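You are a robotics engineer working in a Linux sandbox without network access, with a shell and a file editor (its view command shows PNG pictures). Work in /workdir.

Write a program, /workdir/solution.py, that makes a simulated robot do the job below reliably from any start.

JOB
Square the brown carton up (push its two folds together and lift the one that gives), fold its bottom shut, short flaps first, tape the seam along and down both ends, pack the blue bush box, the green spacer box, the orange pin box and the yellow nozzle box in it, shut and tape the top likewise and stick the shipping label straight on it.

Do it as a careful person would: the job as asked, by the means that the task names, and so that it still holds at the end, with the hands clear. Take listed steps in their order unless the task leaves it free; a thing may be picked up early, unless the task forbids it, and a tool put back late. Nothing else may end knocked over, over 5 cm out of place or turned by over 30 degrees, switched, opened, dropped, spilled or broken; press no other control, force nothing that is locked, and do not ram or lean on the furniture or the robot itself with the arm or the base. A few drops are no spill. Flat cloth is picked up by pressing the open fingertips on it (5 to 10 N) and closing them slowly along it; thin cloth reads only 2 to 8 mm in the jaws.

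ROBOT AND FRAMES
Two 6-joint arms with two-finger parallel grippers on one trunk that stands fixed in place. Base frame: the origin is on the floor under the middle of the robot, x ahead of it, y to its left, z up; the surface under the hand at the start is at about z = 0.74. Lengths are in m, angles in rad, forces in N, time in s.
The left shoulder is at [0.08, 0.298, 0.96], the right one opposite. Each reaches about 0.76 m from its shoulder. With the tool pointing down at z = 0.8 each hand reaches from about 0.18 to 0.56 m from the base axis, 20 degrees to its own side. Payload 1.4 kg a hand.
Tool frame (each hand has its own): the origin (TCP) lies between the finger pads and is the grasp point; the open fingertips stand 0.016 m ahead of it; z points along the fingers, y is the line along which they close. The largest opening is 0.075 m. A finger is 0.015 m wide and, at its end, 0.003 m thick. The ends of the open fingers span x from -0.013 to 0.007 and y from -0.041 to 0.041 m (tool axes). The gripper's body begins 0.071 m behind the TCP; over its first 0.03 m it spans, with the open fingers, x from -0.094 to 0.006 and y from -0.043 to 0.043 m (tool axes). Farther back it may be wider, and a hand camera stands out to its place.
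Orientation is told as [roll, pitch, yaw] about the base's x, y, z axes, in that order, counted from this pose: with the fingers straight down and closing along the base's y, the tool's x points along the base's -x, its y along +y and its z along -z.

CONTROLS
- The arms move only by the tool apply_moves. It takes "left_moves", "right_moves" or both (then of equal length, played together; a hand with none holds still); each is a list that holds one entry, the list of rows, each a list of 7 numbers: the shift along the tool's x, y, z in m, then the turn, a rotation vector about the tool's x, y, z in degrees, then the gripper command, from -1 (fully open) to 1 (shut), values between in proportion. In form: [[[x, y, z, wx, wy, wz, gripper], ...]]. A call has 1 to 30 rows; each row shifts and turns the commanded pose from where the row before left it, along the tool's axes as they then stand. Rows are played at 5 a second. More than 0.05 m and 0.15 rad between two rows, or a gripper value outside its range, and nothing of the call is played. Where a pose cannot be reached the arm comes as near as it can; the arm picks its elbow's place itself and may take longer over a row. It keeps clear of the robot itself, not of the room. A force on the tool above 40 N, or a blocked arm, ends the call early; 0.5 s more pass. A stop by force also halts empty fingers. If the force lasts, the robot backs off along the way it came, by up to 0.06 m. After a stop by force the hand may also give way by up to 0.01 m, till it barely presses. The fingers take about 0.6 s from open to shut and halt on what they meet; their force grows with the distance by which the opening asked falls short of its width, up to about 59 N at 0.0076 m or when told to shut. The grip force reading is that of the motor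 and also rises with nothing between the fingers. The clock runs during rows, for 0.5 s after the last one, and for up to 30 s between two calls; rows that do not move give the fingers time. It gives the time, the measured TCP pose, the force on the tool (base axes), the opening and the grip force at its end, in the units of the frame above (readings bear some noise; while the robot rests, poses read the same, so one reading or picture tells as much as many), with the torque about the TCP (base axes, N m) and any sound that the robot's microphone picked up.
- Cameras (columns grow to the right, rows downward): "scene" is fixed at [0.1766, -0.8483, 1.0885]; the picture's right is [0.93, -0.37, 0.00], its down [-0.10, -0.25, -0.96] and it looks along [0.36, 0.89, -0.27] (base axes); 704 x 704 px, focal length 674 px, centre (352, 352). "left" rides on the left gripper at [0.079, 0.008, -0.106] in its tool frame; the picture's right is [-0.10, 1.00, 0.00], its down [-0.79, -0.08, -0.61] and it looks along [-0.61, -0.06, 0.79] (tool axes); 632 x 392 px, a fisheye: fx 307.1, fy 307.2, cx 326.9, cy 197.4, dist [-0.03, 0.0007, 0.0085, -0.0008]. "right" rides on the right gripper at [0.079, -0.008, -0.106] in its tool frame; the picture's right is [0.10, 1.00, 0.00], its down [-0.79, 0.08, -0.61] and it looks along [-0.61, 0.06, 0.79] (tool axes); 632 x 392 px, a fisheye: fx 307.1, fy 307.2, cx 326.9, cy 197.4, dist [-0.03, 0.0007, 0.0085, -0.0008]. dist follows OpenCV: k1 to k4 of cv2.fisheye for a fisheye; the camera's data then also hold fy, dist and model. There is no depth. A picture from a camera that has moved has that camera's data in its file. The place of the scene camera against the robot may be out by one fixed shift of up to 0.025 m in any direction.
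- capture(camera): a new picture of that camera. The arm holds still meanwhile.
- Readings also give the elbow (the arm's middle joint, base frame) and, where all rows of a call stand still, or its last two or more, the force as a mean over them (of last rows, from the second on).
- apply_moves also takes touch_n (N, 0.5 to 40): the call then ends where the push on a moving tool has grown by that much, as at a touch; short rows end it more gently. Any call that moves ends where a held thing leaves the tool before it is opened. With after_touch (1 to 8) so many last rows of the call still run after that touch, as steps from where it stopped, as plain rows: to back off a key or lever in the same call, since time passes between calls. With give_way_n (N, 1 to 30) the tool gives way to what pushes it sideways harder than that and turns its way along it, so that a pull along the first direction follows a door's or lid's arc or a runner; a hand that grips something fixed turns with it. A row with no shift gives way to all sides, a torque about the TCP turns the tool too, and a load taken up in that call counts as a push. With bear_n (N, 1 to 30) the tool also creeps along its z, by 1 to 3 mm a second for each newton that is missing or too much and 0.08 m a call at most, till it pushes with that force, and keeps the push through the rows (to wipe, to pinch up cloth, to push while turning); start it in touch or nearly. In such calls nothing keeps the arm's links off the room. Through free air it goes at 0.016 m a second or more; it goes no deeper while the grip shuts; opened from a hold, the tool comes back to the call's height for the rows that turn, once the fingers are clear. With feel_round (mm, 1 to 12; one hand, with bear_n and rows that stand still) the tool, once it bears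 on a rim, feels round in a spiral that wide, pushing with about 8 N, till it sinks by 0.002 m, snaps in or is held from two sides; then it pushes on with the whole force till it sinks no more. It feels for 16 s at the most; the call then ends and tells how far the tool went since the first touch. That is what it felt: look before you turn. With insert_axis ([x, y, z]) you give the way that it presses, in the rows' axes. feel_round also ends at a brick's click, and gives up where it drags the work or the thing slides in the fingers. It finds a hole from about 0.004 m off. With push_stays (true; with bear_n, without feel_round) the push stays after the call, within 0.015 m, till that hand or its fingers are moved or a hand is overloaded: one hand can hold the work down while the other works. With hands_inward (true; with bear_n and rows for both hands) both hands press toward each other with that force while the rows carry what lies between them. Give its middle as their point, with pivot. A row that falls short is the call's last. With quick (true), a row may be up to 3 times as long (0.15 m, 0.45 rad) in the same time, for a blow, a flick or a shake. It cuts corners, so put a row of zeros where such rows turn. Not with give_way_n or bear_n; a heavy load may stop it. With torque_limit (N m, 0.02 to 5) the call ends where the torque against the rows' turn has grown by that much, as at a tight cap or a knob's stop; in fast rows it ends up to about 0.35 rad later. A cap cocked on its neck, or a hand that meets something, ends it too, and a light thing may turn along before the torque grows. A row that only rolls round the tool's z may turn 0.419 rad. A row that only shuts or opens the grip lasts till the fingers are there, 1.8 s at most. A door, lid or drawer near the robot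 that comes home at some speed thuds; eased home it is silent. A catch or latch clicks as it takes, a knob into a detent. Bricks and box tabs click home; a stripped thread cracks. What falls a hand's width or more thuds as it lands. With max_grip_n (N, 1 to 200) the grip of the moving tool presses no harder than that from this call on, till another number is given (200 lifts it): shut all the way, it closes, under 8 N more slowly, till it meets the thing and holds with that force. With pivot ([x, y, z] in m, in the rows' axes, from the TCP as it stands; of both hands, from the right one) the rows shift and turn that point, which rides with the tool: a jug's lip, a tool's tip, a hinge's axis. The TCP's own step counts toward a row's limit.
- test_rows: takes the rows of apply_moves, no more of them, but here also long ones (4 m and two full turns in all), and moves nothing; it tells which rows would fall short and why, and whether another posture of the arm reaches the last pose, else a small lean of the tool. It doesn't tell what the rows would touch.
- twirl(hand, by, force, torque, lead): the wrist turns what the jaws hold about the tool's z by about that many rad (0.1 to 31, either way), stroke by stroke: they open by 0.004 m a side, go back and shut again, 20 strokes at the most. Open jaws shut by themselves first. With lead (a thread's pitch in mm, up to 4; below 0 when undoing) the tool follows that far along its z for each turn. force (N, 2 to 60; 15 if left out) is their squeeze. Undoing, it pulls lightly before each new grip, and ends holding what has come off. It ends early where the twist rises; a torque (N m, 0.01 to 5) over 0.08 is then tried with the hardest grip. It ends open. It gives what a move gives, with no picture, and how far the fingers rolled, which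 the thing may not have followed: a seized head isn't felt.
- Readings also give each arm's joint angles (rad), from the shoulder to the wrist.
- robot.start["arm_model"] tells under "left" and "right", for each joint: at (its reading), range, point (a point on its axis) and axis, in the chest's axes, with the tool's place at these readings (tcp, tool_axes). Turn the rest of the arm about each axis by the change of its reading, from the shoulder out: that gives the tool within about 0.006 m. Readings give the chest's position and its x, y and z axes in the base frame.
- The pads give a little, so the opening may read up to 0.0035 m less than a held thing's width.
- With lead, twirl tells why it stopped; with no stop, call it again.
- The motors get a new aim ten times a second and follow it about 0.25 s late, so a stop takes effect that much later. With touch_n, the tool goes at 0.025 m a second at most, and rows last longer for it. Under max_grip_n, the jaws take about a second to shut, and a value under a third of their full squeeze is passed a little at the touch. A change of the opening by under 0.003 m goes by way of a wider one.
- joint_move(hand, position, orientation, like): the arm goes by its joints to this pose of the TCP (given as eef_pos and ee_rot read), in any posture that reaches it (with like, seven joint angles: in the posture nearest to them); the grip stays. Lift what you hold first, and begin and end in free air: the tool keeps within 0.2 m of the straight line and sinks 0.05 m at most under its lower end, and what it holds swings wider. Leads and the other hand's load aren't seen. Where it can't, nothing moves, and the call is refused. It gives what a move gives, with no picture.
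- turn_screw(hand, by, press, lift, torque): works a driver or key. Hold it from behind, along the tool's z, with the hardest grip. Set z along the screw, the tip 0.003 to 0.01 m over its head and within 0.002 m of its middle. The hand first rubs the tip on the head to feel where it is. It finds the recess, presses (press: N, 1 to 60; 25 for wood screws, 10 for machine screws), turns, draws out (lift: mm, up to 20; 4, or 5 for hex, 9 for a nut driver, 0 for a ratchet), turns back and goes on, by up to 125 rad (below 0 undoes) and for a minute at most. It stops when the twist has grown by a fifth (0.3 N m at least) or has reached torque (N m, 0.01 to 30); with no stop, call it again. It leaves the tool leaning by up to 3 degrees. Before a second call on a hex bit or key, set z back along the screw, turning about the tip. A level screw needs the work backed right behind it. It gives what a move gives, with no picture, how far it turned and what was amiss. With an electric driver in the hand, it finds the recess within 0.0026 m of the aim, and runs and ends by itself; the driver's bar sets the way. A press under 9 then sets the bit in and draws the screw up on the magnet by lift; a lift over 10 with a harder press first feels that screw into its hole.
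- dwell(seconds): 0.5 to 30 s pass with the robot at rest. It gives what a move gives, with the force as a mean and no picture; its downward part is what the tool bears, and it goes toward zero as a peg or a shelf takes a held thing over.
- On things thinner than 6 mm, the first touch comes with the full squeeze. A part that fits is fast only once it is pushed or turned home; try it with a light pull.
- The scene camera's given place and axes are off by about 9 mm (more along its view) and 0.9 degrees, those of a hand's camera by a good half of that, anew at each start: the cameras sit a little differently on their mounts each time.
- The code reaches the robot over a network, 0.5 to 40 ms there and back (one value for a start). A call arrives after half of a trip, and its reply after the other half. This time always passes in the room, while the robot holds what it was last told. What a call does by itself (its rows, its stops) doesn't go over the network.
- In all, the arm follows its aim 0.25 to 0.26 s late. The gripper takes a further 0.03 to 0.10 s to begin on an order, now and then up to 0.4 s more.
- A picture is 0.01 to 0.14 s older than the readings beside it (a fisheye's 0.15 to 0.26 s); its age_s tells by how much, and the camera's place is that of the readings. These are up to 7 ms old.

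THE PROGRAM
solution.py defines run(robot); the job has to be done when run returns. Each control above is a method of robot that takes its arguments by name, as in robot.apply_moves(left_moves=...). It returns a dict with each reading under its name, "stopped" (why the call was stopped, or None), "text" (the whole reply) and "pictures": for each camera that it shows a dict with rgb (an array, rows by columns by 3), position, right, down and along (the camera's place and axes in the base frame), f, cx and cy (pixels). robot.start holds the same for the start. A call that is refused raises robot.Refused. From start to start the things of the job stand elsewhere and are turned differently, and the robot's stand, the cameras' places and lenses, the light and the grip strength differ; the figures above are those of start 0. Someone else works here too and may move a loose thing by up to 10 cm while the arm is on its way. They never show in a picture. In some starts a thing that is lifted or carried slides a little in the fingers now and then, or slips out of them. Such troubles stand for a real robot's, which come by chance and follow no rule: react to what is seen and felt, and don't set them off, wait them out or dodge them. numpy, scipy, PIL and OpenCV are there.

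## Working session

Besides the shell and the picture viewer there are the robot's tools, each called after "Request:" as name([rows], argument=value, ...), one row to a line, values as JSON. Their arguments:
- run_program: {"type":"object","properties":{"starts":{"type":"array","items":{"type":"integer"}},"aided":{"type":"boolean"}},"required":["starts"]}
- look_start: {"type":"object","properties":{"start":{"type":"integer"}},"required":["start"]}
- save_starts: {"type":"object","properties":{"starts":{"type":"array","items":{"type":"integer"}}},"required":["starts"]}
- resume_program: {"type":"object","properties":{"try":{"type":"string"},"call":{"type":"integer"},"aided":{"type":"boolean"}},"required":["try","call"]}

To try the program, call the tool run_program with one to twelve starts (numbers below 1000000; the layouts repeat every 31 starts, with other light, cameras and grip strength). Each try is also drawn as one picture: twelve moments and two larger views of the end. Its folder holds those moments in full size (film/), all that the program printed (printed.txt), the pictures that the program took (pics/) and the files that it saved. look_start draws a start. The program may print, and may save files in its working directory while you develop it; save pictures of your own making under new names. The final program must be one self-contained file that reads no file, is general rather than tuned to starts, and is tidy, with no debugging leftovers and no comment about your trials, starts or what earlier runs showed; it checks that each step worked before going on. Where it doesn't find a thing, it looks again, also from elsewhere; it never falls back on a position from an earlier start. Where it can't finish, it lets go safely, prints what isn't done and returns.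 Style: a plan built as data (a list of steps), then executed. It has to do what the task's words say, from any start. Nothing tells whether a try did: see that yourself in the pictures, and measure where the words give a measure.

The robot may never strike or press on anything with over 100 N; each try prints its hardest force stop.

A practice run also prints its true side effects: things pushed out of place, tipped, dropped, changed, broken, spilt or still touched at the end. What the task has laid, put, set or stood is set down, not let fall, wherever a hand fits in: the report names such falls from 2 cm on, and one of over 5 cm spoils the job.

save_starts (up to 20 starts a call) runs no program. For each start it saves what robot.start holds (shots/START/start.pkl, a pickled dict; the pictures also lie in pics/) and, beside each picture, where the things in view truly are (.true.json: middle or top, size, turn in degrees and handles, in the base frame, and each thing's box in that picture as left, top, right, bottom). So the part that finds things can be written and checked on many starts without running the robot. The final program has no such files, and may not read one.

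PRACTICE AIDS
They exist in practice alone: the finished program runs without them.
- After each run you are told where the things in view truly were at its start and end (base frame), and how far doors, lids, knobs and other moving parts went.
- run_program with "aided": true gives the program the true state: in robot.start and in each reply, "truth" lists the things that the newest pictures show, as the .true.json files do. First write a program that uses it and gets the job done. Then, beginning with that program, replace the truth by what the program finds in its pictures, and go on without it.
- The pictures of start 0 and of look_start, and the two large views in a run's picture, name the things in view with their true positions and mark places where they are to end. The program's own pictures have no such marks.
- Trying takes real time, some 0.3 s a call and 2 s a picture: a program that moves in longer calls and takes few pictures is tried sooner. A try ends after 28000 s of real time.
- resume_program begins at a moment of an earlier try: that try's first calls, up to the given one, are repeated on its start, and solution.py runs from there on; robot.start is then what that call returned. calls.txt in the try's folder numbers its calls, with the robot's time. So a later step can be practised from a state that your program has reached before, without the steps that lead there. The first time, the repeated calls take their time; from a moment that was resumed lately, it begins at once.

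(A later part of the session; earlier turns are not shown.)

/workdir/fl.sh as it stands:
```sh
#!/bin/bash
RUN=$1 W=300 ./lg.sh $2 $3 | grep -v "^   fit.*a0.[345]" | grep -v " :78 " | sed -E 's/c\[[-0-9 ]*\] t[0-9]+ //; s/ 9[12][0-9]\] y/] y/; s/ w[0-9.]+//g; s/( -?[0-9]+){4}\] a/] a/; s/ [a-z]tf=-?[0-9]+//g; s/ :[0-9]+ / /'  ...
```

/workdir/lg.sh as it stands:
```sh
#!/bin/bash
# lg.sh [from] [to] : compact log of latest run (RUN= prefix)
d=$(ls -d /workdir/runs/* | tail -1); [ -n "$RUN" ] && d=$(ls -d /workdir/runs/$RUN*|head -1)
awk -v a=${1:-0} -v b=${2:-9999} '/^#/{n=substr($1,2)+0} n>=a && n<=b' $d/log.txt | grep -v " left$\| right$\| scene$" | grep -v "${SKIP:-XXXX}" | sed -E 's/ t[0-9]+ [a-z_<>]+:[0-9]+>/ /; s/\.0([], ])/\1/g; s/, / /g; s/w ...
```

```bash
cd /workdir && cat src/i_carton.py
```

```text
OPEN, SHUT = (0, 0, 0, 0), (90, 90, 90, 90)
SPRING_BACK = 50
SPRUNG = (*product((0, SPRING_BACK), (0,), repeat=2), (75, SPRING_BACK) * 2)
# How the carton rests: its turn, the height of its middle and the angles of its two sets of flaps.
ON_ITS_SIDE = (np.column_stack([EY, -EZ, -EX]), HALF_SHORT - 0.001, OPEN, OPEN)
CROSSWISE = (turn(EZ, -90), HALF_TUBE, OPEN, OPEN)
BOTTOM_UP = (np.eye(3), HALF_TUBE, SHUT, OPEN)
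ON_ITS_END = (turn(EY, 90), HALF_LONG, SHUT, OPEN)
UPRIGHT = (np.eye(3), HALF_SHUT, OPEN, SHUT)


def first_good(rated, enough):
    """Of (rating, choice) pairs the first that is rated well enough, else the best."""
    best = (-np.inf, None)
    for pair in rated:
        best = pair if pair[0] > best[0] else best
        if best[0] >= enough:
            break
    return best


def best_of(hand, choices, track, obstacles=(), gap=0.0, enough=0.03):
    """The margin and the first choice whose track leaves the hand enough of it, else the one that leaves most."""
    best = (-np.inf, None)
    for choice in choices:
        room, poses = np.inf, track(choice)
        for pose in poses[-1:] + poses[:-1]:
            room = min(room, margin(hand, pose, gap, obstacles))
            if room <= best[0]:
                break
        else:
            best = (room, choice)
        if best[0] >= enough:
            break
    return best


def look_round(job, target, step_back, free=HANDS):
    """Pictures from all cameras, after the free hands have stepped back so many times."""
    for h in free * (step_back > 0):
        job.go_and_see(h, target, 0.36, elsewhere=step_back > 1)
    return job.sight.look(*HANDS, "scene")


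def fit_half_open(job, views):
    near = job.bench.flat
    shapes = [flat_shape((*(near @ (y * EY))[:2], near.yaw), wall, 15) for wall in (10, 25, 45, 70) for y in (-0.05, 0, 0.05)]
    for shape in shapes:
        job.sight.fit(views, [shape], (40, 20, 10, 5, 3))
    return max(shapes, key=lambda shape: shape.agreement)


def find_flat(job):
    """Find the carton that lies flat, or has sunk back from half open."""
    bench = job.bench
    for step_back in range(3):
        views = look_round(job, bench.flat.p, step_back)
        shape = job.spot("flat", views, None if step_back else bench.flat)
        if not shape or shape.agreement < 0.7:
            shape = max(filter(None, (shape, fit_half_open(job, views))), key=lambda shape: shape.agreement)
        job.sight.fit(views, [shape], (5, 3))
        if shape.agreement > 0.55 and np.all(shape.doubt[:3] < (0.003, 0.003, 1)):
            bench.flat, bench.wall, bench.carton = shape.place, shape.values[3] * (shape.values[3] > 4), block_round(shape)
            return job.sight.heed(views)
    raise Failed("the flat carton is not to be seen")


def fit_carton(job, views, guess, *form, **spreads):
    """The carton's shape in the views; tries further guesses where the first one does not fit."""
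    shifts = [(r * cos(a), r * sin(a), 0) for r in (0.045, 0.09) for a in range(0, 360, 60)]
    best = None
    for change in [(0, 0, 0), (0, 0, 20), (0, 0, -20)] + shifts:
        shape = carton_shape(vec(*guess.p[:2], guess.yaw) + change, *form, **spreads)
        job.sight.fit(views, [shape], (40, 20, 10, 5, 3))
        if best is None or shape.agreement > best.agreement:
            best = shape
        if best.agreement > 0.7:
            break
    return best


def locate_carton(job, target, fit, step_back=0, free=HANDS, views=None):
    """The shape that `fit` finds in pictures of the target; None where it never fits well."""
    for step_back in range(step_back, 3):
        if step_back or not views:
            views = look_round(job, target, step_back, free)
        shape = fit(views)
        if shape.agreement > 0.5 and np.all(shape.doubt[:3] < (0.003, 0.003, 1.5)):
            job.bench.carton = block_round(shape)
            return shape
    return None


def find_carton(job, *guesses, **looking):
    """Find the standing carton and the angles of its upper flaps, which are expected as last seen or as in one of the guesses."""
    bench = job.bench
    lower, height = (SHUT, HALF_SHUT) if bench.bottom_down else (OPEN, HALF_TUBE)

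    def with_flaps(views, angles):
        spread = 5 if angles is SHUT else np.where(np.abs(angles) < 12, 5, 20)
        return fit_carton(job, views, bench.standing, np.eye(3), height, angles, lower, bench.shear, 8.0, spread)

    def fit(views):
        shapes = (with_flaps(views, angles) for angles in guesses or [bench.flaps])
        return first_good(((shape.agreement, shape) for shape in shapes), 0.65 if SHUT in guesses else 1)[1]

    shape = locate_carton(job, vec(*bench.standing.p[:2], TABLE + height + 0.02), fit, **looking)
    if not shape:
        raise Failed("the carton does not stand as it should")
    bench.standing, bench.shear, bench.flaps = shape.place.moved((height + HINGE) * EZ), shape.values[3], shape.values[4:8]


def find_resting(job, guess, form, **looking):
    shear = {"shear_spread": 20} if form[2] is OPEN else {}
    return locate_carton(job, vec(*guess.p[:2], TABLE + form[1] + 0.02), lambda views: fit_carton(job, views, guess, *form, **shear),
                         **looking)


def slide_flat(job):
    """With a fingertip of each hand on it, slide the flat carton to where both can reach its folds."""
    arms, bench = job.arms, job.bench
    goal = flat_of(bench.squaring)

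    def on_flat(hand, place, lean, z=0.01):
        point = place @ vec(-0.02, 0.12 * SIDE[hand], z)
        return fingertip(point, place.R @ hanging(bearing(hand, goal.p) - goal.toward(bench.flat, 0.5).yaw, lean))

    for _ in range(5):
        start = bench.flat
        if bench.wall or np.all(np.less(start.apart(goal), (0.02, 0.09))):
            return
        leans = {h: best_of(h, range(10, 61, 10), lambda lean: [on_flat(h, p, lean, 0.05) for p in (start, goal)],
                            bench.fixtures())[1] for h in HANDS}
        job.travel_both({h: on_flat(h, start, leans[h], 0.07) for h in HANDS}, 0.0)
        find_flat(job)
        if start.apart(bench.flat)[0] < 0.02:
            way = [bench.flat.toward(goal, share) for share in np.linspace(0, 1, 6)]
            arms.play([{h: on_flat(h, way[0], leans[h]) for h in HANDS}]
                      + [{h: loaded(h, on_flat(h, place, leans[h], 0.007), -4 * EZ) for h in HANDS} for place in way[:1] + way]
                      + [{h: on_flat(h, goal, leans[h], z) for h in HANDS} for z in (0.01, 0.09)], speed=0.09)
            bench.flat = goal
            find_flat(job)
    raise Failed("the flat carton does not slide to its place")


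def squeezing(tube, angle, force, off=-0.004, up=0.0, **pace):
    """The leg in which both hands push the folds together with the walls at `angle`."""
    along = tube.R @ turn(EX, -0.42 * angle) @ EY
    leg = {h: loaded(h, cradle(h, tube, angle, off, up), -SIDE[h] * force * along) for h in HANDS}
    return {**leg, **{h + "_gap": cradle_gap(h, angle) for h in HANDS}, **pace}


def pop_open(job, force):
    """Push the folds together and lift the one that gives; tells whether it has given."""
    arms, wall = job.arms, job.bench.wall
    leg = partial(squeezing, tube_of(job.bench.flat))
    stages = ((4, 11, -0.004, 2), (7, force, -0.004, 3), (14, force - 1, -0.004, 3), (22, force - 3, -0.004, 3),
              (32, force - 6, -0.002, 4), (43, 9, 0, 1), (55, 6, 0, 1))
    stopped = arms.play([{**leg(wall, 0, 0.007, -0.004), "left_gap": WIDE_CRADLE, "right_gap": WIDE_CRADLE},
                         leg(wall, 0, up=-0.004, rows=4), leg(wall, 6, up=-0.003, rows=2)]
                        + [leg(angle, push, off, rows=rows) for angle, push, off, rows in stages if angle > wall], speed=0.08)
    span = np.linalg.norm(arms.pose("left") @ TIP - arms.pose("right") @ (TIP - arms.width("right") / 2 * EY))
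    return not stopped and span < 0.385 and sum(arms.lag(h, arms.aim(h)) for h in HANDS) > 0.014


def raise_walls(job, tube):
    """Bring the walls upright, and the carton along to where the left hand has room to clamp it; returns that place."""
    def room(place):
        middle = place.moved(0.11 * EZ)
        return best_of("left", (30, 45, 60), lambda pitch: [clamp("left", middle, HALF_LONG + 0.025, pitch, 62)], obstacles)[0]

    arms, obstacles = job.arms, job.bench.obstacles("carton")
    places = [tube @ Pose(-shift * EY) for shift in np.linspace(0, 0.06, 5)]
    goal = first_good(((room(place), place) for place in places), 0.012)[1]
    for stage in ((60, 6, 0.002), (70, 5, 0.002), (80, 4, 0.002), (88, 2, 0.002)):
        # The left fingertip may have ridden up the wall, where it would jam if it were forced down.
        ridden = (arms.pose("left") @ TIP)[2] - TABLE - 0.004
        if arms.play([{**squeezing(tube, *stage), "left": squeezing(tube, *stage, ridden)["left"]}], speed=0.06):
            return None
    along = [{"left": cradle("left", tube, 90, 0.006, 0.03)},
             {"left": cradle("left", goal, 90, -0.012, 0.03), "right": cradle("right", goal, 88, 0.002)}]
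    away = [{"left": cradle("left", goal, 90, off, up)} for off, up in ((0.006, 0.035), (0.012, 0.06), (0.05, 0.14))]
    if arms.play(along + away, speed=0.1):
        return None
    job.bench.flat, job.bench.carton = flat_of(goal), Block(goal, (-HALF_TUBE, HALF_TUBE, -HALF_LONG, HALF_LONG, 0, 2 * HALF_SHORT))
    return goal


def lay_flat(job):
    """Let the walls down again and take the hands off."""
    leg = partial(squeezing, tube_of(job.bench.flat))
    job.arms.play([leg(32, 0, 0.004), leg(14, 0, 0), leg(0, 0, 0.004, 0.003)], speed=0.08)
    job.arms.play([{h: job.arms.pose(h).moved(0.07 * EZ) for h in HANDS}], speed=0.08)


def fold_past_square(job, tube):
    """Fold the opened carton well past square, so that it springs back no further than that; returns its shape."""
    job.travel("left", resting("left"))
    over = [{"right": loaded("right", cradle("right", tube, angle), -3 * EZ)} for angle in (100, 112, 124, 132, 140)]
    back = [{"right": cradle("right", tube, *way)} for way in ((125,), (110,), (95,), (82, 0.008, 0.01), (72, 0.02, 0.06))]
    job.arms.play(over + [{**over[-1], "rows": 20}] + back, speed=0.1)
    return find_resting(job, tube, ON_ITS_SIDE, step_back=1)


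def square_again(job, shape):
    """Fold the lying carton past square once more."""
    angle = 90 - shape.values[3]
    tube = shape.place @ Pose(HALF_SHORT * cos(angle) * EY)
    job.travel("right", cradle("right", tube, angle, 0.02, 0.05), cradle_gap("right", angle))
    job.arms.go("right", cradle("right", tube, angle, 0.004), *(cradle("right", tube, a) for a in np.linspace(angle, 90, 3)), speed=0.08)
    return fold_past_square(job, tube)


def square_up(job):
    bench = job.bench
    for force in (18, 18, 20, 23, 26, 20):
        slide_flat(job)
        job.travel_both({h: cradle(h, tube_of(bench.flat), bench.wall, 0.007, 0.05) for h in HANDS}, WIDE_CRADLE)
        planned = bench.flat
        find_flat(job)
        if planned.apart(bench.flat)[0] > 0.02:
            continue
        tube = pop_open(job, force) and raise_walls(job, tube_of(bench.flat))
        if not tube:
            lay_flat(job)
        elif fold_past_square(job, tube):
            bench.flat = None
            return
        find_flat(job)
    raise Failed("the carton does not open")


def rolling(shape, start, end, obstacles):
    """The margin left and the hands' poses as they close in on the carton, roll it a quarter turn and leave it."""
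    corners = start.inv() @ shape.build(shape.values)
    half = HALF_LONG if np.ptp(corners[:, 1]) > HALF_LONG + HALF_SHORT else HALF_SHORT
    way = [(start, 0, 0.022), (start, 0, 0)]
    for share in np.linspace(0, 1, 7):
        place = start.toward(end, share)
        place.p[2] = TABLE + 0.018 - np.min(corners @ turn(EY, 90 * share)[2])
        way.append((place, 90 * share, 0))
    way += [(end, 90, 0), (end, 90, 0.022)]

    def track(hand, style):
        slant, pitch, share = style
        return [clamp(hand, place, half + off, pitch - share * rolled, slant) for place, rolled, off in way]

    best = {h: best_of(h, CLAMP_STYLES[h], partial(track, h), obstacles, CLAMP_GAPS[h], 0.015) for h in HANDS}
    return min(room for room, _ in best.values()), (end, {h: track(h, best[h][1]) for h in HANDS})


def roll(arms, tracks, force):
    """Clamp the carton, closing in further by what the hands found missing, and lead them along their tracks."""
    def across(leg):
        return leg["right"] @ TIP - leg["left"] @ TIP

    def clamping(leg, deeper=0.0, **pace):
        inward = {h: SIDE[h] * unit(across(leg)) for h in HANDS}
        return {**{h: loaded(h, leg[h].moved(deeper * inward[h]), force * inward[h]) for h in HANDS}, **pace}

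    free = [dict(zip(tracks, poses)) for poses in zip(*tracks.values())]
    arms.play([free[1], clamping(free[1], rows=3)], speed=0.1)
    missing = np.linalg.norm(across(free[1])) - np.linalg.norm(across({h: arms.pose(h) for h in HANDS}))
    held = partial(clamping, deeper=np.clip(missing / 2, 0, 0.008))
    if arms.play([held(free[1], rows=2), *map(held, free[2:-2]), held(free[-2], speed=0.04), *free[-2:]], speed=0.1, spin=25):
        apart = 0.025 * unit(arms.pose("left").p - arms.pose("right").p)
        arms.play([{h: arms.pose(h).moved(SIDE[h] * apart) for h in HANDS}], speed=0.03)


def landing_places(bench, goal):
    nearest = min(0, max(bench.edge + 0.1 - goal.p[0], -0.04))
    return [goal.moved(vec(x, y, 0)).turned(EZ, yaw) for x in (0, nearest) for y in (0, -0.035, -0.07) for yaw in (0, 10, -10)]


def tip_over(job, before, after, grip, goal):
    """Roll the carton a quarter turn away, about the left hand's fingertips, and set it down near the goal.

    `grip` is where the hands clamp it, from its middle. Returns its shape."""
    bench = job.bench
    obstacles, shape = bench.obstacles("carton"), find_resting(job, bench.carton.pose, before)

    def gripped(shape):
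        return shape.place @ Pose(grip + vec(0, -grip[2] * sin(shape.values[3]) * (before is ON_ITS_SIDE), before[1]))

    for attempt in range(6):
        if shape and before is ON_ITS_SIDE and shape.values[3] > 7:
            shape = square_again(job, shape)
        if not shape:
            break
        start = gripped(shape)
        ends = (place @ Pose(turn(EY, 90) @ grip + after[1] * EZ) for place in landing_places(bench, goal))
        end, tracks = first_good((rolling(shape, start, end, obstacles) for end in ends), 0.011)[1]
        job.travel_both({h: tracks[h][0] for h in HANDS}, CLAMP_GAPS)
        shape = find_resting(job, shape.place, before)
        if shape and np.all(np.less(start.apart(gripped(shape)), (0.01, 0.05))):
            roll(job.arms, {h: [gripped(shape) @ start.inv() @ pose if i < 3 else pose for i, pose in enumerate(tracks[h])]
                            for h in HANDS}, min(8 + attempt, 11))
            place = end @ Pose(-turn(EY, 90) @ grip - after[1] * EZ)
            bench.carton = block_round(carton_shape((*place.p[:2], place.yaw), *after))
            views = look_round(job, end.p, 1)
            fits = [fit_carton(job, views, place, *form, shear_spread=20) for form in (after, before)]
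            turned = fits[0].agreement > fits[1].agreement
            shape = find_resting(job, place, after if turned else before, views=views)
            if shape and turned:
                return shape
    raise Failed("the carton cannot be turned")


def stand_bottom_up(job):
    bench = job.bench
    goal = placed(bench.work.p[0] + 0.01, (bench.carton.pose.p[1] + bench.work.p[1]) / 2, -12)
    shape = tip_over(job, ON_ITS_SIDE, CROSSWISE, 0.02 * EZ, goal)
    bench.stand(shape.place.turned(EZ, -90).moved((HALF_TUBE + HINGE) * EZ), OPEN)


def turn_over(job):
    """Roll the carton onto its far end, and on from there onto its taped bottom."""
    bench, (x, y, _) = job.bench, job.bench.work.p
    tip_over(job, BOTTOM_UP, ON_ITS_END, 0.005 * EZ, placed(x + 0.025, y, -22))
    shape = tip_over(job, ON_ITS_END, UPRIGHT, -0.025 * EX, placed(x, y, -25))
    bench.bottom_down = True
    bench.stand(shape.place.moved((HALF_SHUT + HINGE) * EZ), OPEN)
```

```bash
cd /workdir && cat src/d_things.py src/e_poses.py src/g_job.py; ls runs | tail -30; ls runs/083_start35 | head -20
```

```text
BOXES = {"blue": (0.080, 0.050, 0.038), "green": (0.080, 0.045, 0.034),
         "orange": (0.075, 0.040, 0.030), "yellow": (0.070, 0.045, 0.036)}
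LONG, SHORT, FLAP, BOARD = 0.24, 0.17, 0.086, 0.0035
HINGE = 0.047
HALF_LONG, HALF_SHORT = LONG / 2 + BOARD, SHORT / 2 + BOARD
HALF_TUBE, HALF_SHUT = HINGE + BOARD + FLAP, HINGE + 0.0055
HALF_FLAT = 0.207
LABEL = (-0.057, 0.057, -0.038, 0.038)
FEEDER = (-0.027, 0.083, -0.06, 0.06, 0.0, 0.075)
BIN = (-0.118, 0.118, -0.075, 0.075, 0.0, 0.125)
HANDLE = (-0.059, 0.069, -0.009, 0.009, -0.018, 0.013)
HUB, ROLLER = vec(0.13, 0.025, 0.0), vec(0.235, -0.033, 0.0)
GUN_HEIGHT = 0.029
WORKTOP = (0.15, 0.88, -0.85, 0.6)
LOOSE = (0.05, 0.05, 30.0)


def grown(area, margin):
    return tuple(vec(*area[:4]) + margin * vec(-1, 1, -1, 1))


def quads(first, count):
    return [tuple(range(4 * i, 4 * i + 4)) for i in range(first, first + count)]


def finger_shape(hand):
    sections = ((0.016, -0.003, 0.007, 0.0031), (-0.003, -0.019, 0.0042, 0.0081), (-0.04, -0.0424, 0.013, 0.0126))
    corners = np.array([(x, side * (OPENING / 2 + y), z) for side in (-1, 1) for z, back, front, thick in sections
                        for x, y in ((back, 0), (front, 0), (front, thick))])
    faces = [(0, 1, 2), (9, 10, 11)] + [(i, i + 1, i + 4, i + 3) for i in (0, 1, 3, 4, 9, 10, 12, 13)]
    return Shape(lambda _: corners, [("dark", faces)], (), (), hand)


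def flat_shape(values, wall=2.0, leeway=0.01):
    """The flat carton about its middle, or half open by the angle `wall`. The fold that gives lies at -y."""
    def build(v):
        y, z = -SHORT * cos(v[3]), SHORT * sin(v[3]) + 0.002
        profile = ((0.2045, 0.002), (0.2045, 0.005), (y + 0.205, z + BOARD), (y - 0.0365, z + BOARD), (y - 0.0365, z), (-0.035, 0.002))
        return placed(*v[:3]) @ [(x, *point) for x in (-0.1375, 0.1375) for point in profile]

    return Shape(build, [("card", prism(0, 6))], (*values, wall), (*LOOSE, leeway))


def flat_layers():
    area = (-HALF_TUBE, HALF_TUBE, -HALF_FLAT, HALF_FLAT)
    return [("card", 0.01, 1, area), ("card", 0.01, -0.5, grown(area, 0.04), area)]


def box_area(size):
    return -size[0] / 2, size[0] / 2, -size[1] / 2, size[1] / 2


def box_shape(name, size, label_up, floor, values):
    corners = np.vstack([block(*box_area(size), 0, size[2]), rectangle(*grown(box_area(size), -0.006), size[2])])
    parts = [(name, BLOCK_FACES)] + [("white", quads(2, 1))] * label_up
    return Shape(lambda v: placed(*v, floor) @ corners, parts, values, LOOSE)


def box_layers(name, size, label_up, floor):
    area, z = box_area(size), size[2] + floor - TABLE
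    inner = grown(area, -0.007)
    if not label_up:
        return [(name, z, 1, area), (name, z - size[2] / 2, -1, grown(area, 0.035), grown(area, 0.015))]
    return [(name, z, 2, area, grown(area, -0.006)), (name, z, -1, inner), ("white", z, 0.5, inner),
            (name, z, -0.5, grown(area, 0.02), grown(area, 0.004))]


def prism(first, count):
    """The faces of a prism whose two ends have `count` corners each, numbered from `first` on."""
    one, other = first + np.arange(2 * count).reshape(2, count)
    return [tuple(one), tuple(other)] + list(zip(one, np.roll(one, 1), np.roll(other, 1), other))


def gun_corners():
    section = [(side * y, side * z) for side in (1, -1) for y, z in ((0.008, -0.015), (0.011, -0.011), (0.011, 0.011), (0.008, 0.015))]
    rings = [HUB + turn(EZ, a) @ vec(radius, 0, z) for radius, z in ((0.038, 0.024), (0.055, 0.024), (0.055, -0.024))
             for a in range(0, 360, 15)]
    return np.array([(x, *point) for x in HANDLE[:2] for point in section] + rings)


GUN_PARTS = [("red", prism(0, 8) + [tuple(range(16, 40))]), ("tape", prism(40, 24))]


def gun_shape(values):
    corners = gun_corners()
    return Shape(lambda v: placed(*v, TABLE + GUN_HEIGHT) @ corners, GUN_PARTS[:1], values, LOOSE)


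def gun_layers():
    hub = (HUB[0], HUB[0], HUB[1], HUB[1])
    return [("red", 0.045, 1, HANDLE[:4]), ("red", 0.055, 1, grown(hub, 0.028)),
            ("tape", 0.05, 0.5, grown(hub, 0.05), grown(hub, 0.036))]


def feeder_shape(values):
    """The feeder about the middle of its label, whose free end points along -x."""
    corners = np.vstack([block(*FEEDER), rectangle(*LABEL, FEEDER[5])])
    return Shape(lambda v: placed(*v) @ corners, [("dark", BLOCK_FACES), ("white", quads(2, 1))], values, LOOSE)


def feeder_layers():
    top, on_top = FEEDER[5], (FEEDER[0], *LABEL[1:])
    return [("white", top, 1, LABEL), ("dark", top, 1.5, FEEDER[:4], on_top)]


def bin_layers():
    return [("blue", 0.02, 1, BIN[:4]), ("blue", 0.11, 1, BIN[:4]), ("blue", 0.07, -0.5, grown(BIN, 0.02), BIN[:4])]


def carton_corners(shear, upper, lower):
    """The erected carton about its middle: walls and flaps in the order -x, -y, +x, +y."""
    across = vec(np.sin(np.radians(shear)), np.cos(np.radians(shear)), 0)
    ring = [a * HALF_LONG * EX + b * HALF_SHORT * across for a, b in ((-1, 1), (-1, -1), (1, -1), (1, 1))]
    corners = []
    for i, (a, b) in enumerate(zip(ring, np.roll(ring, -1, 0))):
        along, rise = unit(b - a), (HINGE + BOARD * (i % 2)) * EZ
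        inward = np.cross(EZ, along)
        corners += [a - rise, b - rise, b + rise, a + rise]
        a, b = a + BOARD * along, b - BOARD * along
        for end, angle in ((1, np.radians(upper[i])), (-1, np.radians(lower[i]))):
            flap = FLAP * (np.sin(angle) * inward + end * np.cos(angle) * EZ)
            corners += [p + end * rise for p in (a, b, b + flap, a + flap)]
    return np.array(corners)


def carton_shape(values, resting, height, upper, lower, shear=0.0, shear_spread=5.0, flap_spread=5.0):
    """The carton turned by `resting` with its middle `height` over the table.

    Its numbers are x, y, yaw, the shear and the angles of the four upper and the four lower flaps."""
    def build(v):
        return (placed(*v[:3]) @ Pose(height * EZ, resting)) @ carton_corners(v[3], v[4:8], v[8:])

    spread = (*LOOSE, shear_spread, *np.broadcast_to(flap_spread, 4), 2, 2, 2, 2)
    return Shape(build, [("card", quads(0, 12))], (*values, shear, *upper, *lower), spread)


CRADLE_GAP, WIDE_CRADLE = 0.014, 0.026
CLAMP_GAPS = {"left": 0.0, "right": 0.06}
# Slant, pitch and the share of the carton's roll that the hand follows. Under about 50 degrees of slant the
# slippery finger touches in place of its pad.
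CLAMP_STYLES = {"left": [(62, pitch, share) for share in (0, 0.25, 0.5, -0.25) for pitch in (30, 45, 60, 15, 75, 0)],
                "right": list(product((62, 70), (70, 80, 60, 90, 50, 100, 40, 30), (1,)))}


def cradle_gap(hand, angle):
    return CRADLE_GAP if angle < 30 else {"left": 0.002, "right": 0.032}[hand]


def cradle(hand, tube, angle=0.0, off=0.0, up=0.0):
    """The slightly open fingers round a fold of the lying carton, whose end walls stand at `angle`.

    With the inner finger resting on the flat carton, the outer one's tip is level with the fold's hinge,
    where a push opens it best. `tube` is the middle of the wall on the table."""
    if hand == "left":
        tilt = np.interp(angle, (0, 4, 22, 45), (18, 26, 40, 32))
        tip = vec(0, LONG / 2 + 0.006 * (angle >= 30), 0.003)
    else:
        tilt, depth = np.interp(angle, (0, 4, 30), (17, 25, 38)), np.interp(angle, (22, 60, 90), (0, 0.004, 0.012))
        slope, beyond = max(angle, 90 - tilt), np.interp(angle, (22, 45), (0, BOARD))
        fold = vec(0, -LONG / 2, BOARD) + turn(EX, -max(angle, 2)) @ vec(0, -SHORT, -beyond)
        tip = fold + vec(0, depth * cos(slope) / sin(slope), -depth)
    axes = turn(EX, -SIDE[hand] * tilt) @ hanging(0, 3 + 14 * sin(min(angle, 90)) * (hand == "right"))
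    return tube @ fingertip(tip + vec(0, SIDE[hand] * off, up), axes, SIDE[hand] * cradle_gap(hand, angle) / 2)


def clamp(hand, middle, half, pitch, slant):
    """The fingertips' edge on a wall `half` beside `middle`, turned by `pitch` about the line between the hands."""
    inward, ahead = -SIDE[hand] * EY, vec(sin(pitch), 0, -cos(pitch))
    axes = tool_axes(sin(slant) * inward + cos(slant) * ahead, np.cross(ahead, inward))
    return middle @ fingertip(-half * inward - 0.007 * axes[:, 0], axes)


def watching(hand, target, place):
    """The pose at `place` from which the hand's camera sees the target clear of the fingers, and how poorly."""
    def rated(lean, tilt):
        pose = Pose(place, turn(EZ, out) @ turn(EY, -tilt) @ hanging(aside, lean))
        x, y, along = pose.inv() @ target - CAMERA
        return pose, abs(0.34 + np.arctan2(x, along)) + 0.5 * np.arctan2(y, along) ** 2 + 0.004 * tilt

    out = bearing(hand, place)
    aside = np.clip(wrap(np.degrees(np.arctan2(*(target - place)[1::-1])) - out), -88, 88)
    choices = sorted((rated(lean, tilt) for lean in range(-20, 80, 5) for tilt in (0, 15, 30, 45)), key=lambda choice: choice[1])
    return next((choice for choice in choices if joint_room(hand, choice[0]) > 0.12), (choices[0][0], np.inf))


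def box_grips(size, ways):
    """For each (lean, roll, skew, shift) and either end: its cost, the pose that takes a box and how it then sits."""
    grips = []
    for (lean, roll, skew, shift), end in product(ways, (0, 180)):
        tip = vec(shift + 0.01 * sin(lean), 0, max(0.013, size[2] - 0.02) + 0.006 * sin(lean) ** 2)
        take = fingertip(tip + 0.01 * abs(sin(roll)) * EZ, turn(EZ, skew) @ turn(EX, roll) @ hanging(0, lean))
        cost = abs(lean - 30) / 20 + (roll / 12) ** 2 + (skew / 15) ** 2 + (shift / 0.015) ** 2
        grips.append((cost, placed(0, 0, end, 0) @ take, fingertip(tip, hanging(0, lean))))
    return sorted(grips, key=lambda grip: grip[0])


PACKING_WAYS = tuple(product((22, 32, 40, 47), (0, -10, 10, -18, 18), (0, -18, 18), (0, 0.012)))
ANY_WAYS = tuple(product((-10, 5, 22, 35, 45, 52, 57), (0, -10, 10, -20, 20), (0, -20, 20), (0, 0.012, -0.014, -0.026)))


def backed_off(pose, distance):
    """The pose drawn back and up within the plane between the fingers."""
    up = unit(EZ - pose.R[:, 1] * pose.R[2, 1])
    return pose.moved(distance * unit(up - pose.R[:, 2]))


# Place, yaw, lean and roll of the left and the right hand for each pair of survey pictures.
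SURVEY = (((0.27, 0.26, 1.0, 0, 0, 0), (0.27, -0.14, 1.0, 0, 0, 0)),
          ((0.29, 0.07, 1.0, -10, 0, 0), (0.32, -0.51, 1.0, 0, 5, 0)),
          ((0.42, 0.2, 0.98, -75, 0, 0), (0.42, -0.32, 0.98, 75, 0, 0)),
          ((0.5, 0.1, 0.96, -25, 20, 0), (0.5, -0.2, 0.96, 15, 20, 0)),
          ((0.36, 0.0, 0.94, 60, 10, 0), (0.38, -0.3, 0.94, -70, 10, 0)),
          ((0.4, 0.12, 0.95, -10, 10, -35), (0.4, -0.28, 0.95, 0, 10, 35)))


def resting(hand):
    return Pose((0.27, 0.33 * SIDE[hand], 1.02), hanging(-15 * SIDE[hand], 15))


def steepest(profile, first):
    """Where a profile, sampled from `first` on, rises most."""
    return first + CELL * (np.argmax(np.convolve(profile, np.repeat((1, -1), 8), "valid")) + 7.5)


class Job:
    """The robot with what it knows; moves it through free air and finds things."""

    def __init__(self, robot):
        self.arms = Arms(robot)
        self.sight = Sight(self.arms)
        self.bench = Bench()
        self.loads = dict.fromkeys(HANDS)

    def balls(self, hand, pose):
        balls = arm_balls(hand, pose, round(max(self.arms.gap[hand], self.arms.width(hand)), 3))
        return balls if self.loads[hand] is None else np.vstack([balls, carried(pose, self.loads[hand])])

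    def route(self, hand, goal):
        """The poses by way of which the hand gets to the goal with most room."""
        obstacles, other = self.bench.obstacles(), HANDS[hand == "left"]
        other_arm = self.balls(other, self.arms.aim(other))

        def room(q):
            pose = arm_pose(hand, q)
            balls = self.balls(hand, pose)
            own = min(body_gap(hand, pose, part) for part in (gripper_balls(0.0), self.loads[hand]) if part is not None)
            return np.array([thing.clearance(balls) for thing in obstacles] + [ball_gap(balls, other_arm) - 0.01, own])

        def lifted(pose, up, back):
            return reachable_angles(hand, pose.moved(up * EZ - back * turn(EZ, bearing(hand, pose.p)) @ EX))

        ways = ((0, 0), (0.06, 0), (0.13, 0.02), (0.05, 0.09), (0.22, 0.05), (0.16, 0.14), (0.32, 0.1))
        stops = [lifted(pose, *way) for pose in (self.arms.aim(hand), goal) for way in ways]
        first, last = 0, len(ways)
        at_ends = [room(stops[first]), room(stops[last])]

        @lru_cache(maxsize=None)
        def lack(a, b):
            worst = 0.0
            for q in np.linspace(stops[a], stops[b], 2 + int(np.abs(stops[a] - stops[b]).max() / 0.07)):
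                wanted = [np.minimum(rooms - 0.002 + 0.05 * np.abs(q - stops[end]).max(), 0.025)
                          for rooms, end in zip(at_ends, (first, last))]
                worst = max(worst, np.max(np.minimum(*wanted) - room(q)))
            return worst

        best = None
        for a, b in sorted(product(range(last), range(last, 2 * last)), key=sum):
            short = max(lack(first, a), lack(a, b), lack(b, last))
            if best is None or short < best[0] - 0.001:
                best = (short, a, b)
            if short < 0.001:
                break
        return [arm_pose(hand, stops[i]) for i in best[1:] if i not in (first, last)] + [goal]

    def travel(self, hand, goal, gap=None):
        """Move through free air; after a knock, rise and try again. Ends early where a load slips out."""
        arms = self.arms
        for _ in range(3):
            legs = [{hand: pose} for pose in self.route(hand, goal)]
            if gap is not None:
                legs[-1][hand + "_gap"] = gap
            if not arms.swing(*legs) or arms.lag(hand, goal) < 0.015 or self.has_lost(hand):
                return
            arms.go(hand, arms.aim(hand).moved(vec(-0.01, 0.02 * SIDE[hand], 0.05)), speed=0.1)
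        raise Failed(f"the {hand} arm is held up on its way")

    def travel_both(self, goals, gaps):
        """Move one hand after the other, first the one that is more in the other's way."""
        def room(hand):
            other = HANDS[hand == "left"]
            return min(ball_gap(self.balls(hand, goals[hand]), self.balls(other, self.arms.aim(other))), 0.08)

        order = sorted(HANDS, key=room, reverse=True)
        if room(order[0]) < 0.025:
            self.travel(order[1], resting(order[1]))
        for h in order:
            self.travel(h, goals[h], gaps[h] if isinstance(gaps, dict) else gaps)

    def has_lost(self, hand):
        told = "left the tool" in (self.arms.last.get("stopped") or "")
        return self.loads[hand] is not None and (told or self.arms.width(hand) < 0.012)

    def go_and_see(self, hand, target, distance, elsewhere=False):
        """Bring the hand to where its camera has a good view of the target."""
        now, other = self.arms.aim(hand).p, HANDS[hand == "left"]
        obstacles, other_arm = self.bench.obstacles(), self.balls(other, self.arms.aim(other))
        choices = []
        for radius, aside, z in product((0.2, 0.28, 0.36, 0.44), (0, 20, -20, 40, -40, 60, -60), (-0.04, 0.03, 0.1)):
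            place = shoulder(hand) + turn(EZ, bearing(hand, target) + aside) @ vec(radius, 0, z)
            pose, poor = watching(hand, target, place)
            poor += 3 * abs(np.linalg.norm(pose @ CAMERA - target) - distance) + 2 * max(0, 0.05 - SIDE[hand] * place[1])
            choices.append((poor - z + elsewhere * (np.linalg.norm(place - now) < 0.11), pose))
        for _, pose in sorted(choices, key=lambda choice: choice[0]):
            balls = self.balls(hand, pose)
            if min(thing.clearance(balls) for thing in obstacles) > 0.03 and ball_gap(balls, other_arm) > 0.05:
                return self.travel(hand, pose)
        return None

    def pattern(self, name, floor=TABLE):
        """What to search for: layers, the shape to fit, the yaws to try and the least score."""
        if name in BOXES:
            form = (name, self.bench.sizes[name], self.bench.label_up[name], floor)
            return box_layers(*form), partial(box_shape, *form), range(0, 180, 12), 0.25
        return {"flat": (flat_layers(), flat_shape, range(-60, 61, 5), 0.4),
                "gun": (gun_layers(), gun_shape, range(-180, 180, 6), 0.25),
                "feeder": (feeder_layers(), feeder_shape, range(-90, 91, 8), 0.2)}[name]

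    def spot(self, name, views, near=None, within=0.13):
        """The thing's shape as the views show it, or None."""
        layers, shape_at, yaws, least = self.pattern(name, TABLE if near is None else near.p[2])
        region = WORKTOP
        if near is not None:
            shape = shape_at((*near.p[:2], near.yaw))
            self.sight.fit(views, [shape], (20, 10, 5, 3))
            if shape.agreement > 0.7:
                return shape
            region = grown(np.repeat(near.p[:2], 2), within + 1.42 * max(np.abs(layer[3]).max() for layer in layers))
            region = (max(region[0], self.bench.edge - 0.01), *region[1:])
        values, score = search([v for v in views if v.name in HANDS], layers, region, yaws)
        shape = shape_at(values)
        self.sight.fit(views, [shape])
        return shape if score > least and shape.agreement > 0.35 else None

    def find(self, name, hand, near):
        """Where the thing is: looks from where the hand stands, then from further back."""
        views = []
        for distance in (None, 0.28, 0.34, 0.4):
            if distance:
                self.go_and_see(hand, near.p, distance, elsewhere=True)
            views += self.sight.look(hand)
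            shape = self.spot(name, views[-1:], near) or (distance and self.spot(name, views))
            if shape:
                return placed(*shape.values, near.p[2])
        raise Failed(f"the {name} {'box ' * (name in BOXES)}is not to be seen")


def survey(job):
    """Look the table over, learn how the cameras and joints are off, and find everything."""
    arms, sight, bench = job.arms, job.sight, job.bench
    views = []
    for pair in SURVEY:
        poses = {h: Pose(p[:3], turn(EX, p[5]) @ hanging(*p[3:5])) for h, p in zip(HANDS, pair)}
        arms.swing({**poses, "left_gap": OPENING, "right_gap": OPENING})
        views += sight.look(*HANDS)
    arms.swing({h: resting(h) for h in HANDS})
    scene, fingers = sight.look("scene"), [finger_shape(h) for h in HANDS]
    sight.fit(views, fingers, (30, 15, 6, 3), learn=True)
    values, _ = search(views, flat_layers(), WORKTOP, range(-60, 61, 5))
    sight.fit(views + scene, fingers + [flat_shape(values)], (30, 15, 8, 4), learn=True)
    for view in views + scene:
        sight.hide_arms(view)
    shapes = {name: job.spot(name, views) for name in ("flat", "gun", "feeder", *BOXES)}
    for hand, y in (("left", 0.3), ("left", 0.05), ("right", -0.55), ("right", -0.25)):
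        if not all(shapes.values()):
            arms.swing({hand: watching(hand, vec(0.6, y, TABLE), vec(0.4, y, 1.02))[0]})
            views += sight.look(hand)
            arms.swing({hand: resting(hand)})
            shapes = {name: shape or job.spot(name, views[-1:]) or job.spot(name, views) for name, shape in shapes.items()}
    if not all(shapes.values()):
        raise Failed("not found: " + ", ".join(name for name in shapes if not shapes[name]))
    sight.fit(views + scene, fingers + list(shapes.values()), (8, 4, 3), learn=True)
    bench.flat, bench.feeder = shapes["flat"].place, shapes["feeder"].place
    bench.gun = bench.gun_home = shapes["gun"].place
    bench.boxes = {name: shapes[name].place for name in BOXES}
    bench.carton = flat_block(bench.flat)
    bench.bin = placed(*search(views, bin_layers(), WORKTOP, range(-20, 21, 10))[0])
    bench.edge = steepest(evidence(views, "white", level_grid((0.15, 0.45, -0.6, 0.3), TABLE)).mean(0), 0.15)
    strip = level_grid((bench.edge + 0.01, bench.edge + 0.15, 0.25, 0.65), TABLE)
    bench.end = steepest(-evidence(views, "white", strip).mean(1), 0.25)
    bench.choose_places()
078_start17
078_start21
078_start22
078_start3
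078_start4
079_start21
080_start35
080_start37
080_start46
080_start52
080_start53
080_start55
081_start55
082_start46
083_start35
083_start36
083_start37
083_start45
083_start46
083_start53
083_start55
083_start57
084_start57
085_start57
086_start57
087_start57
088_start57
089_start36
089_start46
089_start57
calls.txt
film
film.png
log.txt
o002_left.png
o003_right.png
o005_left.png
o006_right.png
o008_left.png
o009_right.png
o011_left.png
o012_right.png
o014_left.png
o015_right.png
o017_left.png
o018_right.png
o020_scene.png
o024_left.png
o034_left.png
o045_left.png
```

```bash
cd /workdir && for r in 089_start46 089_start57; do echo == $r; grep -n "^==" runs/$r/log.txt; cat runs/$r/printed.txt | cut -c1-200 | head -12; done; W=130 ./fl.sh 089_start57 52 135 | sed -E 's/\|([lr]) \[([-0-9 ]*)\]/\1\2/g' | head -90
```

```text
== 089_start46
1:== 0 look the table over
33:== 1 make room for the carton
57:== 2 square the carton up
94:== 3 stand it bottom up
124:== 4 bring it to the working place
138:== 5 fold the bottom shut
0#21 1#42 2#71 3#92 4#103 FAILED 5 #448 the flaps do not fold
== 089_start57
1:== 0 look the table over
33:== 1 make room for the carton
72:== 2 square the carton up
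137:== 3 stand it bottom up
171:== 4 bring it to the working place
185:== 5 fold the bottom shut
0#21 1#55 2#104 3#124 4#135 FAILED 5 #300 the carton does not stand as it should
#52 l503 125 779 F[-2 1 -1] in[437 -217 828] y-75 
#53 l507 123 763 F[-3 1 4] in[437 -217 828] y-75 
#54 l487 123 816 F[2 -1 -2] in[437 -217 828] y-75 
#55 t105 in[437 -217 828] y-75 
== 2 square the carton up
   fit card [501 -286] [15 2] a0.78 n396
#61 l435 -81 844 F[2 -1 -2] r431 -327 845 F[-1 1 -1] in[423 -134 828] y-91 
   fit card [466 -221] [0 2] a0.85 n323
#70 l469 -19 770 F[0 0 0] r455 -339 901 F[2 -2 0] in[423 -102 828] y-92 rw=2
#71 l466 -18 768 F[-5 3 4] r462 -426 770 F[1 0 0] in[423 -99 828] y-92 rw=2
#72 l466 -19 837 F[-1 0 -2] r462 -426 839 F[0 0 -1] in[423 -99 828] y-92 rw=2
   fit card [465 -183] [-2 2] a0.86 n426
#81 l436 -85 844 F[1 -1 -1] r430 -322 845 F[0 -1 -2] in[420 -108 828] y-92 rw=2
   fit card [462 -195] [-1 2] a0.87 n312
#90 l470 11 772 F[-3 8 8] r450 -329 895 F[1 -8 3] in[422 -104 828] y-93 rw=49
#91 l468 15 781 F[5 2 0] r451 -315 902 F[1 -4 2] in[421 -97 828] y-93 rw=53
#92 l468 19 787 F[5 2 -1] r452 -289 917 F[1 -8 8] in[421 -95 828] y-92 rw=62
#93 l468 25 788 F[-4 6 -1] r454 -257 930 F[0 -7 13] in[421 -95 828] y-92 rw=74
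#94 l468 30 788 F[-1 8 3] r456 -230 935 F[1 -5 13] in[421 -95 828] y-92 rw=85
#95 l468 73 896 F[6 -1 0] r456 -230 935 F[0 -1 11] in[421 -95 828] y-92 rw=85
#97 r464 -101 887 F[-3 -6 22] in[428 -102 828] y-94 rw=135
#98 r453 -298 979 F[-4 2 -1] in[419 -140 828] y-94 rw=88
   fit card [463 -146] [-4 2 -1 0 -1 1] a0.93 n467
#104 t183 in[419 -140 828] y-94 rw=88
== 3 stand it bottom up
   fit card [466 -147] [-3 2 1 -2 1 -1] a0.93 n409
#114 l467 -9 845 F[1 7 -1] r456 -283 847 F[0 -5 -1] rw=90
#115 l543 -23 883 F[-1 8 3] r439 -277 878 F[-4 -6 1] in[477 -143] y-113 rw=92
#116 l552 0 874 F[-8 0 2] r431 -298 873 F[-1 1 0] in[477 -143] y-113 rw=91
   fit card [479 -141] [-23 -1 -2 1 -1 -1] a0.88 n495
#124 t234 rw=91
== 4 bring it to the working place
   fit card [477 -143] [-113 -1 -3 -0 0 1] a0.86 n379
#130 l414 -77 997 F[-4 2 -1] rw=90
#131 l390 -131 1046 F[-1 2 -3] rw=78
   fit card [464 -70] [-31 -0 0 -3 -1 -1] a0.77 n427
#135 t249 rw=78
== 5 fold the bottom shut
```

```bash
cd /workdir && W=140 ./fl.sh 089_start46 95 150 | sed -E 's/\|([lr]) \[([-0-9 ]*)\]/\1\2/g' | head -60
```

```text
   fit card [385 -161] [-108 3 -1 2 0 1] a0.73 n456
#98 l307 -104 997 F[-1 0 0] rw=86
#99 l321 -187 1049 F[-1 5 -2] in[396 -123] y-33 rw=84
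   fit card [410 -115] [-31 5 2 -3 -0 -1] a0.85 n444
#103 t201 rw=84
== 5 fold the bottom shut
   fit card [411 -123] [-32 4 3 0 -1 2] a0.88 n413
#109 l261 -53 988 F[0 0 1] r521 -212 957 F[-1 -1 25] in[390 -112] y-33 rbf=3 rw=82
#110 l274 -61 992 F[-1 0 -1] r502 -218 947 F[4 1 5] in[387 -115] y-34 lbf=5 rbf=4 rw=82
#111 l283 -65 994 F[-4 5 -3] r496 -212 951 F[7 -1 2] in[387 -117] y-35 lbf=10 rbf=10 rw=80
#112 l292 -70 993 F[-5 4 0] r499 -210 954 F[-2 -2 -3] in[392 -117] y-36 lbf=14 rbf=13 rw=78
#113 l304 -80 990 F[-5 6 -1] r500 -208 954 F[7 -2 2] in[374 -124] y-26 bbf=-4 fbf=-3 lbf=13 rbf=15 rw=67
#114 l314 -87 986 F[-8 8 0] r498 -207 955 F[5 -2 -1] in[357 -131] y-18 bbf=-6 fbf=-5 lbf=12 rbf=14 rw=59
#115 l318 -90 982 F[-4 3 3] r497 -207 954 F[0 -2 -1] in[353 -135] y-16 bbf=-6 fbf=-5 lbf=13 rbf=14 rw=56
#116 l320 -90 980 F[-5 4 4] r497 -208 954 F[0 -2 -2] in[352 -135] y-16 bbf=-7 fbf=-6 lbf=13 rbf=14 rw=56
#117 l321 -92 978 F[-7 4 2] r497 -208 955 F[9 -2 2] in[351 -135] y-15 bbf=-7 fbf=-6 lbf=13 rbf=15 rw=55
#118 l326 -97 972 F[-8 6 2] r498 -208 955 F[7 -2 4] in[347 -138] y-13 bbf=-8 fbf=-7 lbf=14 rbf=15 rw=51
#119 l332 -101 964 F[-6 2 4] r499 -207 955 F[10 0 2] in[342 -141] y-10 bbf=-9 fbf=-8 lbf=14 rbf=15 rw=47
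#120 l338 -106 957 F[-7 3 8] r498 -207 955 F[1 -2 2] in[338 -140] y-8 bbf=-10 fbf=-9 lbf=14 rbf=15 rw=43
#121 l342 -110 949 F[-8 2 13] r495 -207 953 F[7 -2 2] in[337 -136] y-7 bbf=-12 fbf=-10 lbf=14 rbf=16 rw=39
#122 l344 -111 942 F[-12 4 20] r493 -208 953 F[4 -1 1] in[336 -133] y-7 bbf=-13 fbf=-11 lbf=14 rbf=16 rw=36
#123 l297 -75 994 F[1 -3 0] in[330 -126] y-3 rbf=5 rw=51
#124 l246 -42 980 F[1 -3 0] r515 -224 1003 F[7 1 2] in[338 -131] y-8 rbf=4 rw=62
   fit card [384 -144] [-9 24 50 2 2 7] a0.73 n413
#128 l247 -42 980 F[0 1 0] rbf=4 rw=62
#129 l246 -43 1035 F[0 2 -4] rbf=4 rw=62
#130 r517 -224 1026 F[2 0 1] rbf=4 rw=62
   fit card [386 -134] [-5 30 1 -8 3 0] a0.86 n495
#141 l344 -53 996 F[-1 1 0] rbf=4 rw=68
#142 l408 -34 1048 F[-3 3 -3] rbf=4 rw=72
```

```bash
cd /workdir && ls -t /tmp/bash_jobs.*/*/stdout | head -400 | xargs grep -l "def fold_short_flaps" | head -3; f=$(ls -t /tmp/bash_jobs.*/*/stdout | head -400 | xargs grep -l "def fold_short_flaps" | head -1); grep -n -A42 "^HOLD" $f | head -60; grep -A32 "def fold_short_flaps" $f; git status 2>&1 | head -2
```

```text
bash: line 383: git: command not found
```

```bash
cd /workdir && grep -n -A45 "def choose_places" src/f_bench.py; cat ed.py
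```

```text
83:    def choose_places(self):
84-        """Pick where the carton is squared up, and where it is folded, taped and packed."""
85-        fixed, x = self.fixtures(), max(0.39, self.edge + 0.12)
86-
87-        def squaring_room(tube):
88-            hands = [min(margin(h, cradle(h, tube, angle, 0.008), CRADLE_GAP, fixed) for angle in (0, 22, 45)) for h in HANDS]
89-            hands += [max(margin(h, clamp(h, tube.moved(0.11 * EZ), HALF_LONG + 0.025, 60, slant), 0.05, fixed)
90-                          for slant in (40, 55)) for h in HANDS]
91-            rims = [chain((-HALF_TUBE, y, z, 0), (HALF_TUBE, y, z, 0), 8)
92-                    for y, z in ((-0.3, 0.01), (0.12, 0.01), (0.2, 0.07), (0.255, 0.11))]
93-            swept = carried(tube, np.vstack(rims))
94-            rooms = np.minimum(hands + [thing.clearance(swept) for thing in fixed], 0.025)
95-            return rooms.sum() + 3 * rooms.min() - 0.05 * np.hypot(*(tube.p[:2] - (x + 0.02, -0.17))) - 2e-4 * abs(tube.yaw)
96-
97-        self.squaring = max((placed(x + ahead, y, yaw) for ahead in (-0.02, 0, 0.02) for yaw in (-14, -7, 0, 7)
98-                             for y in np.arange(-0.24, 0, 0.02)), key=squaring_room)
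99-
100-        def work_room(place):
101-            rim = standing_block(place).rim() + (0, 0, 0.04, 0)
102-            near = min(thing.clearance(rim) for thing in fixed)
103-            stretch = np.linalg.norm((place.p - shoulder("left"))[:2])
104-            return min(near, 0.05) - max(stretch - 0.548, 0) - 0.2 * abs(place.p[1] + 0.12)
105-
106-        self.work = max((placed(max(0.41, x - 0.01), y, -28) for y in np.arange(-0.14, -0.04, 0.01)), key=work_room)
107-
108-    def work_space(self):
109-        """The room that the carton will sweep."""
110-        swept = [standing_block(self.work, 0.03)]
111-        if self.flat:
112-            goal, stood = flat_of(self.squaring), self.squaring.turned(EZ, -90)
113-            swept += [flat_block(self.flat.toward(goal, share)) for share in (0.3, 0.6)]
114-            swept += [flat_block(goal.moved(0.045 * goal.R[:, 1]))]
115-            swept += [standing_block(stood.toward(self.work, share), 0.015) for share in (0, 0.3, 0.6, 0.8)]
116-        return swept
117-
118-    def grasps(self, hand, name, place, ways, obstacles):
119-        """Yield the ways to take a box, best first: the pose, the gap and how the box then sits."""
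120-        width = self.sizes[name][1]
121-        for _, take, hold in box_grips(self.sizes[name], ways):
122-            pose = place @ take
123-            if joint_room(hand, pose) > 0.08:
124-                for gap in (min(OPENING, width + 0.026), width + 0.015):
125-                    if all(clearance(hand, backed_off(pose, d), gap, obstacles) > 0.003 for d in (0, 0.03, 0.07)):
126-                        yield pose, gap, hold
127-                        break
128-
def sub(f,a,b,n=1):
    import glob
    p=glob.glob('/workdir/src/'+f+'*')[0] if len(f)==1 else f; s=open(p).read()
    assert s.count(a)>=1,('missing',a[:60]); assert n!=1 or s.count(a)==1,('several',a[:60])
    open(p,'w').write(s.replace(a,b))
def cut(f,a,b,new):
    import glob
    p=glob.glob('/workdir/src/'+f+'*')[0] if len(f)==1 else f; s=open(p).read()
    i=s.index(a); j=s.index(b,i+1) if b else len(s)
    open(p,'w').write(s[:i]+new+s[j:])
```

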